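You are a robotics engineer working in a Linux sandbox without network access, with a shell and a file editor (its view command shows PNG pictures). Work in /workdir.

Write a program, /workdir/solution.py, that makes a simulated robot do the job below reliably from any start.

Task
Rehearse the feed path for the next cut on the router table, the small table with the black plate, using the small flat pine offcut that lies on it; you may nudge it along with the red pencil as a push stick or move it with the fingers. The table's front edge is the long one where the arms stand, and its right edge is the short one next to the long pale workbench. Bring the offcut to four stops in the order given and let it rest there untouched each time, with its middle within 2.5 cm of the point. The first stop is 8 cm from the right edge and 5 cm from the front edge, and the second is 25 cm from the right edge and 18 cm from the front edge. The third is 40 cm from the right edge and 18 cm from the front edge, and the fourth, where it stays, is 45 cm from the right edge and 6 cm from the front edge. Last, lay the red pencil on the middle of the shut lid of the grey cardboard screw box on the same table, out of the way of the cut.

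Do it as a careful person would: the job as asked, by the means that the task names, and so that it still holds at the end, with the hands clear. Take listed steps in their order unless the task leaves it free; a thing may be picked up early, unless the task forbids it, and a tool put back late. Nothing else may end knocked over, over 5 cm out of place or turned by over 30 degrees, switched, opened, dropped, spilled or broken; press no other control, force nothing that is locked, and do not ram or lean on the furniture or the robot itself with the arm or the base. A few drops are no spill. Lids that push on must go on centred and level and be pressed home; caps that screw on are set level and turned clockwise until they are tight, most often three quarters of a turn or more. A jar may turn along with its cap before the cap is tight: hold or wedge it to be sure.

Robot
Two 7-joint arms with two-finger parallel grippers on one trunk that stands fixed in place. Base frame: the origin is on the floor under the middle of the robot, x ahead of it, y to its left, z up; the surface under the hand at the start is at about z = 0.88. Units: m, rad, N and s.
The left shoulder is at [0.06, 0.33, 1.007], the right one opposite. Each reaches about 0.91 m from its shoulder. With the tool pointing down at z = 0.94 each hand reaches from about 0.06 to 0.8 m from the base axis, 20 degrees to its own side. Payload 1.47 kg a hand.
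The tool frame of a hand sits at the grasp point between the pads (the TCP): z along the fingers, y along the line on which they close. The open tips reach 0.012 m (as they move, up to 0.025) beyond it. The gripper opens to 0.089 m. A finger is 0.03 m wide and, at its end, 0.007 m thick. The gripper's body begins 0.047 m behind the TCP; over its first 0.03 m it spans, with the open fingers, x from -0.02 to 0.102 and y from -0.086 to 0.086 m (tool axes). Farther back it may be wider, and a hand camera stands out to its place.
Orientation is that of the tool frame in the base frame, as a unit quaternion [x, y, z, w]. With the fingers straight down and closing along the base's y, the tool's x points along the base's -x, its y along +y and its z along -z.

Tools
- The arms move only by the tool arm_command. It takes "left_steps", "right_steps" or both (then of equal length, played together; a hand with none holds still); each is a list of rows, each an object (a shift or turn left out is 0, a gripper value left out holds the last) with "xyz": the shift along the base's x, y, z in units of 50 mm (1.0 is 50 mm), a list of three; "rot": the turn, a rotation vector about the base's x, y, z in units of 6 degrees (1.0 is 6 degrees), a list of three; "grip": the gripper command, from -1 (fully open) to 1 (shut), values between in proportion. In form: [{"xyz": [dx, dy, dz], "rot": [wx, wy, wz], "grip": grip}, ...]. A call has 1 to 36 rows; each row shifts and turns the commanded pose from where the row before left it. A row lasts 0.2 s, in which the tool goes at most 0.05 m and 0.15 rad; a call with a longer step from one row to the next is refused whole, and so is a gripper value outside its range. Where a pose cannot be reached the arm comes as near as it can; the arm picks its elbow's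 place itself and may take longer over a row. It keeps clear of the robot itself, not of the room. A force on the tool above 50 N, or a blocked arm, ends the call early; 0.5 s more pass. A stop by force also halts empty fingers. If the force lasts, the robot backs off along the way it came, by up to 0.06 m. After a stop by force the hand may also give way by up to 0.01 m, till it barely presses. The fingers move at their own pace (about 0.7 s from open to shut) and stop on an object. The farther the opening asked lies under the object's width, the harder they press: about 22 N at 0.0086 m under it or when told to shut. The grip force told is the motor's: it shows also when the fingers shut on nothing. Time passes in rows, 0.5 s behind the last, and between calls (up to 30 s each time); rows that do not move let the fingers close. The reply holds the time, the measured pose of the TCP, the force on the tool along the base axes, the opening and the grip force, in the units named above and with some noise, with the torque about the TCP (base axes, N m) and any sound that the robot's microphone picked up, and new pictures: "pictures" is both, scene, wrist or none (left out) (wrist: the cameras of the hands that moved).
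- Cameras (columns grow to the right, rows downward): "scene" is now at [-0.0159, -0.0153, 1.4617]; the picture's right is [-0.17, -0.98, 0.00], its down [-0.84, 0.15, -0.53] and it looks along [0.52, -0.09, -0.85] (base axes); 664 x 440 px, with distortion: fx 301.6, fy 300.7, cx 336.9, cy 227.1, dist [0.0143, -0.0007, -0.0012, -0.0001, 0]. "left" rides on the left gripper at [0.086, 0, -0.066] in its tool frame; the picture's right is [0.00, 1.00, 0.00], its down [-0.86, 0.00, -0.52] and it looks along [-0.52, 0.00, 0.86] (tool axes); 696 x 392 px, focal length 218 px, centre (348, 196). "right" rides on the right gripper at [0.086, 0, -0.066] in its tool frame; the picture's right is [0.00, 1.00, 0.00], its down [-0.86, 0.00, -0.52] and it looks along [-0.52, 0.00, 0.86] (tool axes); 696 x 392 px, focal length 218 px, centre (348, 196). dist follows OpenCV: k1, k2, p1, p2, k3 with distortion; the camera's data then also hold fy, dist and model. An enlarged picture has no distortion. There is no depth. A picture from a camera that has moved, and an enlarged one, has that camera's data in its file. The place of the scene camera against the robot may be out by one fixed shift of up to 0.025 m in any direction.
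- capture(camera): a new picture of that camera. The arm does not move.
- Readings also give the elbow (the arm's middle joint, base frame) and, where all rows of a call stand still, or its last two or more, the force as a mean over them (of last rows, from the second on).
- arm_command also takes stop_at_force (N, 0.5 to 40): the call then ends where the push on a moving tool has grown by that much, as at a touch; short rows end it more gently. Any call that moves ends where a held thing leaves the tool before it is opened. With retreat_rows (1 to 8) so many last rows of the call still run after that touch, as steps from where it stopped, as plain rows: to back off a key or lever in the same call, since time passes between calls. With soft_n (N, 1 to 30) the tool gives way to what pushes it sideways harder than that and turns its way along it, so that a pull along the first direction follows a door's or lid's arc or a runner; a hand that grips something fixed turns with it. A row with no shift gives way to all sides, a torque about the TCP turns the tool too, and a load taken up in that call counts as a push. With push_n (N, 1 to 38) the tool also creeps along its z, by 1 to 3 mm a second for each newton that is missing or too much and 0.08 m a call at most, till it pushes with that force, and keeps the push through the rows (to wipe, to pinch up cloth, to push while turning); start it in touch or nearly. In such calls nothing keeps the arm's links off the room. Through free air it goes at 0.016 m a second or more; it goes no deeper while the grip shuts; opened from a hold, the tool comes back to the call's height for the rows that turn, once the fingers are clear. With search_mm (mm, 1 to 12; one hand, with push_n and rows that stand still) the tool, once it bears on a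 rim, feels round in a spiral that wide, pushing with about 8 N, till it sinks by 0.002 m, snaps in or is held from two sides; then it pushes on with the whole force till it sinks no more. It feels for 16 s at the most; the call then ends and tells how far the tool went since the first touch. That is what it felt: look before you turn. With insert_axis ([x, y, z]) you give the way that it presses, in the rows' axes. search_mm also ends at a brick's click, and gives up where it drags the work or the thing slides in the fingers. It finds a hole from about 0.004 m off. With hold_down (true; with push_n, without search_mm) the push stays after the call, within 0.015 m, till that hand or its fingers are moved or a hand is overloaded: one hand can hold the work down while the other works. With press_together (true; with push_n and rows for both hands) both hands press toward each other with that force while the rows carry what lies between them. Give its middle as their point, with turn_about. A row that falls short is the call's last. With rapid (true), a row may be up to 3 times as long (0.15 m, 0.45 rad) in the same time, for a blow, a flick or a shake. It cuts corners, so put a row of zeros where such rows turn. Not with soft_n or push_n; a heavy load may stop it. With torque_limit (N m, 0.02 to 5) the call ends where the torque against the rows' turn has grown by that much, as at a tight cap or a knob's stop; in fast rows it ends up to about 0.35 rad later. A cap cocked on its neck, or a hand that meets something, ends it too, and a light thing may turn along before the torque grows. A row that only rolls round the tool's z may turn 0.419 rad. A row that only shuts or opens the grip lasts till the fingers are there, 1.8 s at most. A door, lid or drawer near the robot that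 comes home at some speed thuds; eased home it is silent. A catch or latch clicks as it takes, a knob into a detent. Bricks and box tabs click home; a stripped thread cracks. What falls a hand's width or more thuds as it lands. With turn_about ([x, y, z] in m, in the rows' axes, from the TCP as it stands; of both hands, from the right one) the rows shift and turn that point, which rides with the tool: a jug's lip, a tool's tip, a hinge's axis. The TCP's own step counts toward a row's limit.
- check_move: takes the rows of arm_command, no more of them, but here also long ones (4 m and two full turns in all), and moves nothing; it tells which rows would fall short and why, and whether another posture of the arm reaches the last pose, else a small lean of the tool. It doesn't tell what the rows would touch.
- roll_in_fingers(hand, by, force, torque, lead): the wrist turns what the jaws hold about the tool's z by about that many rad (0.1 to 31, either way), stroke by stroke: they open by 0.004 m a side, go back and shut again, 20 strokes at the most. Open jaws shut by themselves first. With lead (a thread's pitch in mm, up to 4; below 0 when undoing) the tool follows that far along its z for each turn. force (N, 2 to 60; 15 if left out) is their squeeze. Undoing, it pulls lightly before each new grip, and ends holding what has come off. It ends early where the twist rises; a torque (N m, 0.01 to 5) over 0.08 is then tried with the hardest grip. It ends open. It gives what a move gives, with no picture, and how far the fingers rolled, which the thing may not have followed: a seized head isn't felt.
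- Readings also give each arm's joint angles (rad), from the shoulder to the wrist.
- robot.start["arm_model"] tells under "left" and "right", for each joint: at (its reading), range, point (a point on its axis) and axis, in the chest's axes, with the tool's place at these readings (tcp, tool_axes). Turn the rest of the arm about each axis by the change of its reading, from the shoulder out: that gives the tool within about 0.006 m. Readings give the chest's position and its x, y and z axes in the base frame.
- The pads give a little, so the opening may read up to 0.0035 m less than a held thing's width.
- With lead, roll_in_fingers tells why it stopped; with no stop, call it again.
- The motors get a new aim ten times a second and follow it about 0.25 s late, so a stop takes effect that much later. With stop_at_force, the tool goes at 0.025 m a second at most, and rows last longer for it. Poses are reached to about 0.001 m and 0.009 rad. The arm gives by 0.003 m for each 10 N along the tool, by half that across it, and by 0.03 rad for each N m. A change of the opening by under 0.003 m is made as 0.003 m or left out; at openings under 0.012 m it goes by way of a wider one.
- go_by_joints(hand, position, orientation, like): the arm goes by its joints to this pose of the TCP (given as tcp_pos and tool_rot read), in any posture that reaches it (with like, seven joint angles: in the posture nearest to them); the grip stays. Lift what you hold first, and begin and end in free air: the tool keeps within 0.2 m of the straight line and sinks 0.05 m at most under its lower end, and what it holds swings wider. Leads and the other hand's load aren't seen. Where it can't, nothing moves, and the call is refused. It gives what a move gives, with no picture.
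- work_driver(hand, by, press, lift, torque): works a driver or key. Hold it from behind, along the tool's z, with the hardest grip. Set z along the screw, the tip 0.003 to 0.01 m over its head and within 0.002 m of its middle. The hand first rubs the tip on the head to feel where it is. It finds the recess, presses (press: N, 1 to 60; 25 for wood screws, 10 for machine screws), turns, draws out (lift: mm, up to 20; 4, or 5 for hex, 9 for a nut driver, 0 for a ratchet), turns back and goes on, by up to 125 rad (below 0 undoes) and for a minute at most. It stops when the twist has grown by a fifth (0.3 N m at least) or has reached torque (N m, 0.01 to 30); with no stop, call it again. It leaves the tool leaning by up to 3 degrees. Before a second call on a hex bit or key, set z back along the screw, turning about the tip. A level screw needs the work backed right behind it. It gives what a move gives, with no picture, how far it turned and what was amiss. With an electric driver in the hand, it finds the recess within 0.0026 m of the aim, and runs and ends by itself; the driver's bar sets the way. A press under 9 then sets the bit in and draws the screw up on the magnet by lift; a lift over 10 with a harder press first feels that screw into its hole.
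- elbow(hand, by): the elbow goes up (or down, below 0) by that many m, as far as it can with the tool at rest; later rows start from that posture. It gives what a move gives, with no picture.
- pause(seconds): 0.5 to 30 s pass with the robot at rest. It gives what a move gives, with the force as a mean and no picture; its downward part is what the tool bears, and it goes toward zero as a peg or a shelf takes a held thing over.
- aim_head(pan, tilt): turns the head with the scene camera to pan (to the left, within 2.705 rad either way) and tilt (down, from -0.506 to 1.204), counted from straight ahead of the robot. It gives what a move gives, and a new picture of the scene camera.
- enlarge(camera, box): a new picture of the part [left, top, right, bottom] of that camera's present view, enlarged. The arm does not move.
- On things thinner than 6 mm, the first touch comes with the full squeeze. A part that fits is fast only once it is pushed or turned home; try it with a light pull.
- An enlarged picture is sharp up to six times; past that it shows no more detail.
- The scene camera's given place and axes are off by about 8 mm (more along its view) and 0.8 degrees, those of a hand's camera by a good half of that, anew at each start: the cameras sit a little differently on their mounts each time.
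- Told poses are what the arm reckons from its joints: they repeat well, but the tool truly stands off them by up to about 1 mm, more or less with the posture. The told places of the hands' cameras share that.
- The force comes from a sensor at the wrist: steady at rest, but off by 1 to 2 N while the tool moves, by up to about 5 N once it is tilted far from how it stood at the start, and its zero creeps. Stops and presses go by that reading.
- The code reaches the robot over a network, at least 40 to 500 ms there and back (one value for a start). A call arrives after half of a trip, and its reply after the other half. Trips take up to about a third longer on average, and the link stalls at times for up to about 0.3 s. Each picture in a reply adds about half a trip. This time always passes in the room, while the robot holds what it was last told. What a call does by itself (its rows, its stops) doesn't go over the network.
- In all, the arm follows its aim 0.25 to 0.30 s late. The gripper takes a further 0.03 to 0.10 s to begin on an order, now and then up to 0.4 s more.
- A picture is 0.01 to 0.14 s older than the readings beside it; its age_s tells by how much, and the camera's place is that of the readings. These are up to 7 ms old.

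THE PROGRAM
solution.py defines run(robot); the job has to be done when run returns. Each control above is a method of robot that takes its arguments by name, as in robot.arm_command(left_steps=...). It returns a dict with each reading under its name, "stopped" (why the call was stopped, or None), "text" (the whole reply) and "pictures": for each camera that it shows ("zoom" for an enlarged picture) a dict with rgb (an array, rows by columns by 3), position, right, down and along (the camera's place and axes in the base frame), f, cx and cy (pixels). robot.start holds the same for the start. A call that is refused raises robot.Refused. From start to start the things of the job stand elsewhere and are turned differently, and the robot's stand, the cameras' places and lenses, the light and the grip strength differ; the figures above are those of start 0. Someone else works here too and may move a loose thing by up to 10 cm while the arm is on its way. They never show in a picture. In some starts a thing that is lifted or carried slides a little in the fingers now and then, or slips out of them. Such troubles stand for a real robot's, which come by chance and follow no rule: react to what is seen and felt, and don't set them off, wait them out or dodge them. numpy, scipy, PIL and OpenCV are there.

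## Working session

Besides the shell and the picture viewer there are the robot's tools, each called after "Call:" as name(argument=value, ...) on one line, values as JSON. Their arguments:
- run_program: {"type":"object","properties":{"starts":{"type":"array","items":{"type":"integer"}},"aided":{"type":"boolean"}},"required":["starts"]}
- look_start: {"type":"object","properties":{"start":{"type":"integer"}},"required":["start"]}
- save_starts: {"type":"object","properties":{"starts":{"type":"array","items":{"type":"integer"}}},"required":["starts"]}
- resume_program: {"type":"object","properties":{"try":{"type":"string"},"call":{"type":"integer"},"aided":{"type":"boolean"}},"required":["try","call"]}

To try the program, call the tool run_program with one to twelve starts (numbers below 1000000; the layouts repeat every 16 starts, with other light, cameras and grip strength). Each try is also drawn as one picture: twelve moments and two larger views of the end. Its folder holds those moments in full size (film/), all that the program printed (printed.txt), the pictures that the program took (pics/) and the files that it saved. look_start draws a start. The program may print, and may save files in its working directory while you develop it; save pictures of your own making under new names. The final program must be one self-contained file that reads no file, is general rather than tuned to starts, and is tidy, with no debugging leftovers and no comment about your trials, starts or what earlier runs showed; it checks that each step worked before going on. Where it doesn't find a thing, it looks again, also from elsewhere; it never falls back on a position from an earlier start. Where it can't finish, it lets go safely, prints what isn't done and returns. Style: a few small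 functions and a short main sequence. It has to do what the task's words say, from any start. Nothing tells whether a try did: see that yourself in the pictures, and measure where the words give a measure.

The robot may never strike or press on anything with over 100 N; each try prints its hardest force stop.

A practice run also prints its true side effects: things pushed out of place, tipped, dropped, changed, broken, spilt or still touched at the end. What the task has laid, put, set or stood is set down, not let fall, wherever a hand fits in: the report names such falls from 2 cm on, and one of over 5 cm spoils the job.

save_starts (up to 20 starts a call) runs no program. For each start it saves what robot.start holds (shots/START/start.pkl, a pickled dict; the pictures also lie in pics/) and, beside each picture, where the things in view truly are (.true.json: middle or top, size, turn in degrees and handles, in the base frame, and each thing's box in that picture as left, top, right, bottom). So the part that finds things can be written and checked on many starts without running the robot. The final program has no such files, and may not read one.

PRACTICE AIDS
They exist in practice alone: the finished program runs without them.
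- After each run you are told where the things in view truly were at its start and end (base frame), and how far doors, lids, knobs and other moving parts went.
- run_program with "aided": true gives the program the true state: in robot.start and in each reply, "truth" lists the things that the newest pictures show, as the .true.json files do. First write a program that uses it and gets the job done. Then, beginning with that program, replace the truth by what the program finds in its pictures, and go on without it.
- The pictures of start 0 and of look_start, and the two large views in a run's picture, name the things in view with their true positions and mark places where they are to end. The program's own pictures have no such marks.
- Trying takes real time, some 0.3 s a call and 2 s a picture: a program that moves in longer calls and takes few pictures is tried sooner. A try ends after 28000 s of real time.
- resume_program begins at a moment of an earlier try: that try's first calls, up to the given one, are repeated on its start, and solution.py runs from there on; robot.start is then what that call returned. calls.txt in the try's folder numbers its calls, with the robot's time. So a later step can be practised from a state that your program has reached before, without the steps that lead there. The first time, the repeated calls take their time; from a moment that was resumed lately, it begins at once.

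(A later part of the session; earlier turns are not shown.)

```bash
cd /workdir && cmp solution.py my/final.py && echo same && wc -l solution.py && ls runs | tail -20 && cat solution.py
```

```text
same
488 solution.py
016_start22
016_start28
017_start1008
017_start1009
017_start1010
017_start1011
017_start1012
017_start1013
017_start1014
017_start1015
018_start1011
018_start29
019_start1016
019_start1017
019_start1018
019_start1019
019_start1020
019_start1021
019_start1022
019_start1023
"""Rehearse the feed path on the router table with the pine offcut, then lay the pencil on the screw box."""
from collections import deque, namedtuple

import cv2
import numpy as np
from scipy.optimize import least_squares
from scipy.spatial.transform import Rotation

# Points on the table are (from the front edge, from the right edge). All lengths are in metres.
STOPS = [(0.05, 0.08), (0.18, 0.25), (0.18, 0.40), (0.06, 0.45)]
SIDINGS = [(0.06, 0.26), (0.27, 0.26)]  # room to lay a thing aside, clear of all stops
OPEN_DEPTH = 0.22                       # behind this, other tools may stand close or overhang
TABLE_SIZE = np.array([0.45, 0.70])
TABLE_Z = 0.88
LID_Z = TABLE_Z + 0.065

HOVER, CLOSE, GRASP = 0.11, 0.055, 0.026  # heights of the TCP over the surface that a thing lies on
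LIFT, HIGH_LIFT = 0.014, 0.026            # a carried thing clears the pencil, or the offcut
REACH = 0.66                              # from the shoulder, with the fingers down
FULL_OPENING = 0.089
TOLERANCE = 0.009
TRIES = 12
GOOD_MATCH, WHOLE_MATCH = 0.58, 0.78      # the latter needs a thing that is uncovered and on the level expected

# The right hand's views of the table, mirrored for the left: offset from the plate's middle, heading, tilt.
VIEWS = [((-0.14, -0.13), 0.0, 0.3), ((-0.04, -0.23), np.pi / 2, 0.0), ((-0.11, -0.15), 2.9, 0.3)]

# The table's front and right edges, then the plate's four: the axis that each one crosses, where to expect it
# from the plate's middle, on which side it is lighter, and how far to follow it each way.
EDGES = [(0, -0.245, 1, 0.33), (1, -0.35, 1, 0.22),
         (0, -0.127, -1, 0.14), (0, 0.127, 1, 0.14), (1, -0.159, -1, 0.11), (1, 0.159, 1, 0.11)]

# A way to hold a thing: how far along it from its middle, the turn against it, its width there, the opening.
Hold = namedtuple('Hold', 'along turn width opening')

# How a thing looks from above. tint weighs the log of red, green and blue; its outline shows at all the given
# heights; it looks the same after the given turn; patches are (x, y, length, width, tint), painted in order.
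Shape = namedtuple('Shape', 'name tint heights turn patches holds', defaults=[()])
PLATE = Shape('black plate', (-1, 0, 2), [0], np.pi, [(0, 0, 0.314, 0.378, 1), (0, 0, 0.254, 0.318, 0)])
OFFCUT = Shape('offcut', (0, 1, -1), [0, 0.018], np.pi, [(0, 0, 0.094, 0.074, 0), (0, 0, 0.07, 0.05, 1)],
               [Hold(0, 0, 0.05, 0.08), Hold(0, np.pi / 2, 0.07, FULL_OPENING)])
PENCIL = Shape('pencil', (1, -1, 0), [0.004], np.pi, [(0, 0, 0.16, 0.024, 0), (0, 0, 0.136, 0.008, 1)],
               [Hold(along, 0, 0.007, 0.032) for along in (0, 0.062, -0.062)])
LID = Shape('screw box', (1, 0, 0), [0], 2 * np.pi,
            [(0, 0.003, 0.078, 0.104, 1), (0, 0.008, 0.041, 0.028, 0),        # card, window
             (0, 0.05, 0.02, 0.012, 0), (0, 0.053, 0.078, 0.008, 0),          # thumb notch, open front
             (0.02, -0.033, 0.016, 0.018, 0.4), (-0.003, -0.029, 0.024, 0.004, 0.4),
             (-0.015, -0.038, 0.042, 0.008, 0.6)])                            # print

Place = namedtuple('Place', 'xy yaw z')


class Trouble(Exception):
    """A step can't be finished."""


# ---------------------------------------------------------------- geometry

def wrap(angle):
    return (angle + np.pi) % (2 * np.pi) - np.pi


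def turned(xy, yaw):
    c, s = np.cos(yaw), np.sin(yaw)
    return np.asarray(xy) @ np.array([[c, s], [-s, c]])


def to_base(frame, xy):
    return frame.xy + turned(xy, frame.yaw)


def to_frame(frame, xy):
    return turned(xy - frame.xy, -frame.yaw)


def gap(a, b):
    """The least distance between two points or lists of points."""
    return np.linalg.norm(np.atleast_2d(a)[:, None] - np.atleast_2d(b), axis=-1).min()


def pencil_line(place):
    return to_base(place, np.linspace((-0.088, 0), (0.088, 0), 20))


def grid(half, pitch):
    rows, columns = (np.arange(-n, n + 1) * pitch for n in np.ceil(np.broadcast_to(half, 2) / pitch))
    return np.stack(np.meshgrid(rows, columns, indexing='ij'), -1)


def tool(heading, tilt=0.0):
    """Fingers down, the camera's side facing the heading and raised by the tilt."""
    return Rotation.from_euler('ZYX', [heading, -tilt, np.pi])


# ---------------------------------------------------------------- seeing

def axes(pic):
    return np.array([pic['right'], pic['down'], pic['along']])


def corrected(pic, mount):
    """The picture with its camera shifted and turned by the mount's error."""
    right, down, along = Rotation.from_rotvec(mount[3:]).as_matrix() @ axes(pic)
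    return dict(pic, position=pic['position'] + mount[:3] @ axes(pic), right=right, down=down, along=along)


def in_camera(pic, xy, z):
    return (np.insert(xy, 2, z, axis=-1) - pic['position']) @ axes(pic).T


def project(pic, xy, z):
    ray = in_camera(pic, xy, z)
    scale = pic['f'] / np.maximum(ray[..., 2], 1e-3)
    return np.float32(pic['cx'] + ray[..., 0] * scale), np.float32(pic['cy'] + ray[..., 1] * scale)


def top_view(pic, tint, xy, z):
    """The picture's tint at these points of a level plane; NaN where it doesn't show them."""
    image = np.where(pic.get('hidden', False), np.nan, np.log(pic['rgb'] + 60.0) @ tint)
    return cv2.remap(np.float32(image), *project(pic, xy, z), cv2.INTER_LINEAR, borderValue=np.nan)


def stencil(shape, yaw, pitch):
    """The turned shape's pattern, less its mean, and the weight of each of its points."""
    x, y, length, width, ground = shape.patches[0]
    half = abs(turned([[length, width], [length, -width]], yaw)).max(0) / 2 + np.hypot(x, y)
    local = turned(grid(half, pitch), -yaw)
    covers = [np.clip((np.divide(p[2:4], 2) - abs(local - p[:2])) / pitch + 0.5, 0, 1).prod(-1)
              for p in shape.patches]
    pattern = ground
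    for cover, patch in zip(covers, shape.patches):
        pattern = pattern + cover * (patch[4] - pattern)
    weight = covers[0] / covers[0].sum()
    return pattern - (weight * pattern).sum(), weight


def match(pic, shape, near, span, yaws, pitch, table):
    """The score and place of the best correlation. Faint and partly hidden matches score less."""
    xy = near.xy + grid(span + np.hypot(*shape.patches[0][2:4]) / 2, pitch)
    view = np.min([top_view(pic, shape.tint, xy, near.z + height) for height in shape.heights], 0)
    seen = ~np.isnan(view)
    if table and near.z == table.z:
        seen &= (abs(to_frame(table, xy) - TABLE_SIZE / 2) < TABLE_SIZE / 2 - 0.003).all(-1)
    view, seen, within = np.where(seen, view, 0), np.float32(seen), (abs(xy - near.xy) <= span).all(-1)
    best = -1, near
    for yaw in yaws:
        pattern, weight = stencil(shape, yaw, pitch)
        terms = [(seen, 1), (view, 1), (view ** 2, 1), (seen, pattern), (view, pattern)]
        n, v, vv, p, vp = (cv2.filter2D(image, -1, weight * kernel) for image, kernel in terms)
        mean = v / np.maximum(n, 1e-3)
        spread = np.maximum(vv - mean * v, 0) + 0.04 ** 2
        score = within * (vp - mean * p) / np.sqrt(spread * (weight * pattern ** 2).sum())
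        peak = np.unravel_index(score.argmax(), score.shape)
        if score[peak] > best[0]:
            best = score[peak], Place(xy[peak], yaw, near.z)
    return best


def find(pic, shape, near, span, table=None, least=GOOD_MATCH):
    """The thing's place within the span of the given one and on its level, or None."""
    step = np.radians(6)
    _, rough = match(pic, shape, near, span, np.arange(-shape.turn / 2, shape.turn / 2, step), 0.003, table)
    score, place = match(pic, shape, rough, 0.012, rough.yaw + np.linspace(-step, step, 13), 0.001, table)
    return place if score > least else None


def edge_rays(pic, plate, axis, offset, sign, extent):
    """Rays, in the camera's axes, to the sharpest step in lightness at each centimetre of one edge."""
    local = grid([0.025, extent], 0.001)[:, ::10] + [offset, 0]
    xy = to_base(plate, local[..., ::-1] if axis else local)
    view = np.exp(top_view(pic, PLATE.tint, xy, plate.z))
    step = np.maximum(sign * (view[4:] - view[:-4]), 0)
    clear = step.max(0) > 15
    step, xy = step[:, clear], xy[2:-2, clear]
    weight = (step ** 2 * (abs(np.arange(len(step))[:, None] - step.argmax(0)) <= 3))[..., None]
    return in_camera(pic, (weight * xy).sum(0) / weight.sum(0), plate.z)


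def fit_edges(pics, plate):
    """Make the edges agree in all pictures of one camera. Gives the error of its mount, the table's
    front right corner, and for each edge how many points lie on it."""
    rays = [[edge_rays(pic, plate, *edge) for pic in pics] for edge in EDGES]
    guess = np.r_[np.zeros(6), plate.yaw, [edge[1] for edge in EDGES]]
    slack = np.repeat([0.003, 0.004, 0.05, 0.02], [3, 3, 1, len(EDGES)])

    def misses(x):
        cameras = [corrected(pic, x[:6]) for pic in pics]
        for edge, offset, bundles in zip(EDGES, x[7:], rays):
            ways = [(camera['position'], bundle @ axes(camera)) for camera, bundle in zip(cameras, bundles)]
            hits = np.vstack([eye + way * (plate.z - eye[2]) / way[:, 2:] for eye, way in ways])
            yield to_frame(plate._replace(yaw=x[6]), hits[:, :2])[:, edge[0]] - offset

    def cost(x, scale):
        return np.r_[np.arctan(np.concatenate(list(misses(x))) / scale), (x - guess) / slack]

    x = guess
    for scale in (0.01, 0.002):
        x = least_squares(cost, x, x_scale=0.01, args=(scale,)).x
    corner = Place(plate.xy + turned(x[7:9], x[6]), x[6], plate.z)
    return x[:6], corner, [(abs(miss) < 0.002).sum() for miss in misses(x)]


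# ---------------------------------------------------------------- moving

class Hand:
    """One arm with its gripper and its camera."""

    def __init__(self, robot, name):
        self.robot, self.name = robot, name
        self.side = 1 if name == 'left' else -1
        self.shoulder = np.array([0.06, 0.33 * self.side])
        self.mount = np.zeros(6)
        self.parked = self.shut = False
        self.read(robot.start)

    def read(self, reply):
        position = np.array(reply[self.name + '_tcp_pos'])
        self.xy, self.z = position[:2], position[2]
        self.rotation = Rotation.from_quat(reply[self.name + '_tool_rot'])
        ahead = self.rotation.apply([1, 0, 0])
        self.heading, self.tilt = np.arctan2(ahead[1], ahead[0]), np.arcsin(ahead[2])
        self.width = reply[self.name + '_width']

    @property
    def holding(self):
        return self.shut and self.width > 0.003

    def bearing(self, xy):
        return np.arctan2(*(xy - self.shoulder)[::-1])

    def twist(self, xy, heading):
        return wrap(heading - self.bearing(xy))

    def reaches(self, xy):
        return gap(xy, self.shoulder) <= REACH

    def drawn_in(self, xy, radius):
        return self.shoulder + (xy - self.shoulder) * min(1, radius / gap(xy, self.shoulder))

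    def play(self, rows, **guard):
        """Run the rows; False if they were cut short."""
        self.parked = False
        for first in range(0, len(rows), 36):
            reply = self.robot.arm_command(**{self.name + '_steps': rows[first:first + 36]}, **guard)
            self.read(reply)
            if reply['stopped']:
                return False
        return True

    def grip(self, opening):
        self.shut = opening == 0
        self.play([{'grip': 1 - 2 * min(opening / FULL_OPENING, 1)}])

    def move(self, xy, z, heading=None, tilt=0.0, step=0.04, **guard):
        """Go in a straight line, turning the way that keeps the wrist in its range. True on arrival."""
        heading = self.heading if heading is None else heading
        turn = (self.bearing(xy) + self.twist(xy, heading)
                - self.bearing(self.xy) - self.twist(self.xy, self.heading))
        shift, lean = np.r_[xy - self.xy, z - self.z], tilt - self.tilt
        count = int(max(np.linalg.norm(shift) / step, np.hypot(turn, lean) / 0.12)) + 1
        poses = [tool(self.heading + turn * k / count, self.tilt + lean * k / count) for k in range(1, count + 1)]
        self.play([{'xyz': (shift / count / 0.05).tolist(), 'rot': ((b * a.inv()).as_rotvec(degrees=True) / 6).tolist()}
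                   for a, b in zip([self.rotation] + poses, poses)], **guard)
        return gap(self.xy, xy) < 0.006 and abs(self.z - z) < 0.004

    def let_go(self):
        """Lower what the fingers hold till it touches down, release it, and rise clear of it."""
        if self.holding:
            self.move(self.xy, TABLE_Z + GRASP - 0.004, step=0.0015, stop_at_force=3)
            self.grip(self.width + 0.026)
        self.move(self.xy, self.z + 0.03)
        self.move(self.drawn_in(self.xy, 0.62), self.z + 0.055)
        self.grip(FULL_OPENING)

    def park(self):
        """Go up and out to the side, with the elbow up."""
        if self.parked:
            return
        if self.z < 1.05:
            self.move(self.drawn_in(self.xy, 0.6), 1.06)
        xy, z, heading = np.array([0.36, 0.45 * self.side]), 1.18, 0.4 * self.side
        posture = [-self.side * self.bearing(xy), -0.1, 0, 1.9, 0, 1.3, self.side * self.twist(xy, heading)]
        try:
            self.read(self.robot.go_by_joints(hand=self.name, position=[*xy.tolist(), z],
                                              orientation=tool(heading).as_quat().tolist(), like=posture))
        except self.robot.Refused:
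            self.move(xy, z, heading)
        self.parked = True

    def look(self):
        """A picture from the hand's camera, with the parts marked that the gripper hides."""
        pic = corrected(self.robot.capture(camera=self.name)['pictures'][self.name], self.mount)
        length = 0.028 - 2.7 * (self.width - 0.019) ** 2
        tips = self.rotation.apply([[0.018, side * self.width / 2, length] for side in (-1, 1)]) + [*self.xy, self.z]
        (left, right), (top, _) = project(pic, tips[:, :2], tips[:, 2])
        rows, columns = np.indices(pic['rgb'].shape[:2])
        below, outside = rows - top, np.maximum(left - columns, columns - right)
        return dict(pic, hidden=(rows > 310) | (below > 0) & (outside > -12) & (outside < 40 + 1.2 * below))

    def look_from(self, plate, view, z=1.2):
        (x, y), heading, tilt = view
        self.move(to_base(plate, (x, -self.side * y)), z, plate.yaw - self.side * heading, tilt)
        return self.look()


# ---------------------------------------------------------------- the job

def find_plate(robot):
    for pan in (0.0, 0.4, -0.4):
        pic = robot.aim_head(pan=pan, tilt=0.95)['pictures']['scene']
        plate = find(pic, PLATE, Place(np.array([0.55, 0.0]), 0.0, TABLE_Z), 0.35)
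        if plate:
            return plate
    raise Trouble("the router table wasn't found")


def survey(hand, plate):
    """Calibrate the hand's camera on the table's edges, and give the table's front right corner."""
    for z in (1.18, 1.14, 1.22):
        pics = [hand.look_from(plate, view, z) for view in VIEWS]
        mount, corner, support = fit_edges(pics, find(pics[0], PLATE, plate, 0.06) or plate)
        if sum(support) > 200 and (hand.name == 'left' or min(support[:2]) > 20):
            hand.mount = hand.mount + mount
            return corner
    raise Trouble("the table's edges couldn't be measured")


class Work:
    """The measured table, and the hands that take turns over it."""

    def __init__(self, robot, left, right):
        self.robot, self.left, self.right = robot, left, right
        self.views = deque(VIEWS)
        self.failed_grasps = 0
        left.park()
        right.park()
        self.plate = find_plate(robot)
        self.table = survey(right, self.plate)

    def place(self, point):
        """A point of the table, for a thing that lies parallel to the front edge."""
        return Place(to_base(self.table, point), self.table.yaw + np.pi / 2, TABLE_Z)

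    def use(self, hand):
        (self.left if hand is self.right else self.right).park()
        if not hand.mount.any():
            survey(hand, self.plate)
        return hand

    def look_for(self, shape, z=TABLE_Z, least=GOOD_MATCH):
        """Look over the table from one side after another till the thing shows. Gives its place, or None."""
        middle = self.place(TABLE_SIZE / 2)._replace(z=z)
        pics = (self.use(self.right).look_from(self.plate, view) for view in self.views)
        return next(filter(None, (find(pic, shape, middle, 0.35, self.table, least) for pic in pics)), None)

    def search(self, shape, **how):
        place = self.look_for(shape, **how) or self.look_for(shape, **how)
        if not place:
            raise Trouble(f"the {shape.name} wasn't found")
        return place

    def heading(self, hand, place):
        """Of the two ways along the thing, the one that twists the wrist less and spares the tools at the back."""
        def cost(heading):
            twist = abs(hand.twist(place.xy, heading))
            at_back = to_frame(self.table, place.xy)[0] > 0.26 and np.cos(heading - self.table.yaw) > 0.5
            return twist + 3 * at_back + 6 * (twist > 2.8)
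        return min(place.yaw, place.yaw + np.pi, key=cost)

    def approach(self, shape, place):
        """Hover over the thing, following it if it lies elsewhere. Gives the hand and the exact place, or None."""
        for _ in range(3):
            hand = self.use(self.right if self.right.reaches(place.xy) else self.left)
            hand.move(hand.drawn_in(place.xy, 0.62), place.z + HOVER, self.heading(hand, place))
            expected, place = place, find(hand.look(), shape, place, 0.13, self.table)
            if not place:
                self.views.rotate(-1)  # the next search begins from another side
            if not place or gap(place.xy, expected.xy) < 0.015:
                break
        return hand, place

    def grasp(self, hand, shape, place, spot, hold):
        """Close the fingers at that spot of the thing, after a last look that it is still there. True if they hold."""
        hand.grip(hold.opening)
        hand.move(spot.xy, hand.z, self.heading(hand, spot))
        if not hand.move(spot.xy, spot.z + CLOSE, stop_at_force=5):
            return False
        seen = find(hand.look(), shape, place, 0.03, self.table)
        if not seen or (abs(turned(seen.xy - place.xy, -spot.yaw)) > (0.02 + abs(hold.along), TOLERANCE)).any():
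            return False
        if not hand.move(spot.xy, spot.z + GRASP, step=0.004, stop_at_force=5):
            return False
        hand.grip(0)
        return hand.holding and abs(hand.width - hold.width) < 0.005

    def in_the_open(self, place):
        """The nearest point to the place that is out from among the tools at the back."""
        front, right = to_frame(self.table, place.xy)
        return to_base(self.table, (min(front, OPEN_DEPTH), right)) if place.z == TABLE_Z else place.xy

    def carry(self, hand, start, goal, lift):
        """Go low to the goal while the grip holds: out into the open, across, and up only in front of the box."""
        out, facing = self.in_the_open(start), self.heading(hand, goal)
        foot = goal.xy if goal.z == start.z else to_base(goal, (0, 0.12))
        legs = [(start.xy, start.z + 0.004, None), (out, start.z + 0.004, None),
                (out, start.z + lift, None), (foot, start.z + lift, facing)]
        if goal.z != start.z:
            legs += [(foot, goal.z + LIFT, None), (goal.xy, goal.z + LIFT, None)]
        for xy, z, heading in legs:
            if not (hand.move(xy, z + GRASP, heading, step=0.02) and hand.holding):
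                return

    def siding(self, other):
        return max(map(self.place, SIDINGS), key=lambda place: gap(pencil_line(place), other))

    def shift(self, shape, place, goal, other):
        """One try at moving the thing to the goal, past the points that the other loose thing takes up.
        A thing that is hemmed in is held another way, and like one that is far off it goes to a siding first."""
        hand, place = self.approach(shape, place)
        if not place:
            return
        hold = shape.holds[self.failed_grasps // 2 % len(shape.holds)]
        spot = Place(to_base(place, (hold.along, 0)), place.yaw + hold.turn, place.z)
        if hold != shape.holds[0] or not hand.reaches(goal.xy):
            goal = self.siding(other)
        passes_offcut = shape is PENCIL and gap(np.linspace(place.xy, goal.xy, 20), other) < 0.14
        if self.grasp(hand, shape, place, spot, hold):
            self.failed_grasps = 0
            self.carry(hand, spot, goal, HIGH_LIFT if passes_offcut else LIFT)
        else:
            self.failed_grasps += 1
        hand.let_go()


def in_the_way(work, pencil, offcut, goal):
    """Whether the pencil has to be cleared away first. It has to wait if the offcut lies on it."""
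    line = pencil_line(pencil)
    pinned = gap(line, offcut.xy) < 0.04 and not find(work.right.look(), PENCIL, pencil, 0.01, least=WHOLE_MATCH)
    return not pinned and gap(line, [offcut.xy, work.in_the_open(offcut), goal.xy]) < 0.07


def feed(work, stop):
    """Bring the offcut to the stop, with the pencil out of the way, and see that it rests there."""
    goal = work.place(stop)
    for _ in range(TRIES):
        offcut = work.search(OFFCUT)
        if gap(offcut.xy, goal.xy) < TOLERANCE:
            work.robot.pause(seconds=2)
            return offcut
        pencil = work.look_for(PENCIL)
        if pencil and in_the_way(work, pencil, offcut, goal):
            work.shift(PENCIL, pencil, work.siding(offcut.xy), offcut.xy)
        else:
            work.shift(OFFCUT, offcut, goal, pencil_line(pencil) if pencil else goal.xy)
    raise Trouble("the offcut couldn't be brought to its stop")


def stow_pencil(work):
    """Lay the pencil across the middle of the lid, and see that it lies there."""
    lid = None
    for _ in range(TRIES):
        hand, lid = work.approach(LID, lid or work.search(LID, z=LID_Z, least=WHOLE_MATCH))
        if not lid:
            continue
        pencil = find(hand.look(), PENCIL, lid, 0.05, least=WHOLE_MATCH)
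        if pencil and gap(pencil.xy, lid.xy) < TOLERANCE:
            return
        work.shift(PENCIL, pencil or work.search(PENCIL), lid, work.place(STOPS[-1]).xy)
    raise Trouble("the pencil couldn't be laid on the lid")


def run(robot):
    hands = [Hand(robot, 'left'), Hand(robot, 'right')]
    to_do = [f'stop {n + 1}' for n in range(len(STOPS))] + ['pencil on the lid', 'last check of the offcut']
    try:
        work = Work(robot, *hands)
        for stop in STOPS:
            front, right = to_frame(work.table, feed(work, stop).xy) * 100
            print(f'{to_do.pop(0)}: {right:.1f} cm from the right edge, {front:.1f} cm from the front edge')
        stow_pencil(work)
        to_do.pop(0)
        feed(work, STOPS[-1])
    except (Trouble, robot.Refused) as trouble:
        print(f"Not done: {', '.join(to_do)} ({trouble})")
    for hand in hands:
        if hand.holding:
            hand.let_go()
        hand.park()
```

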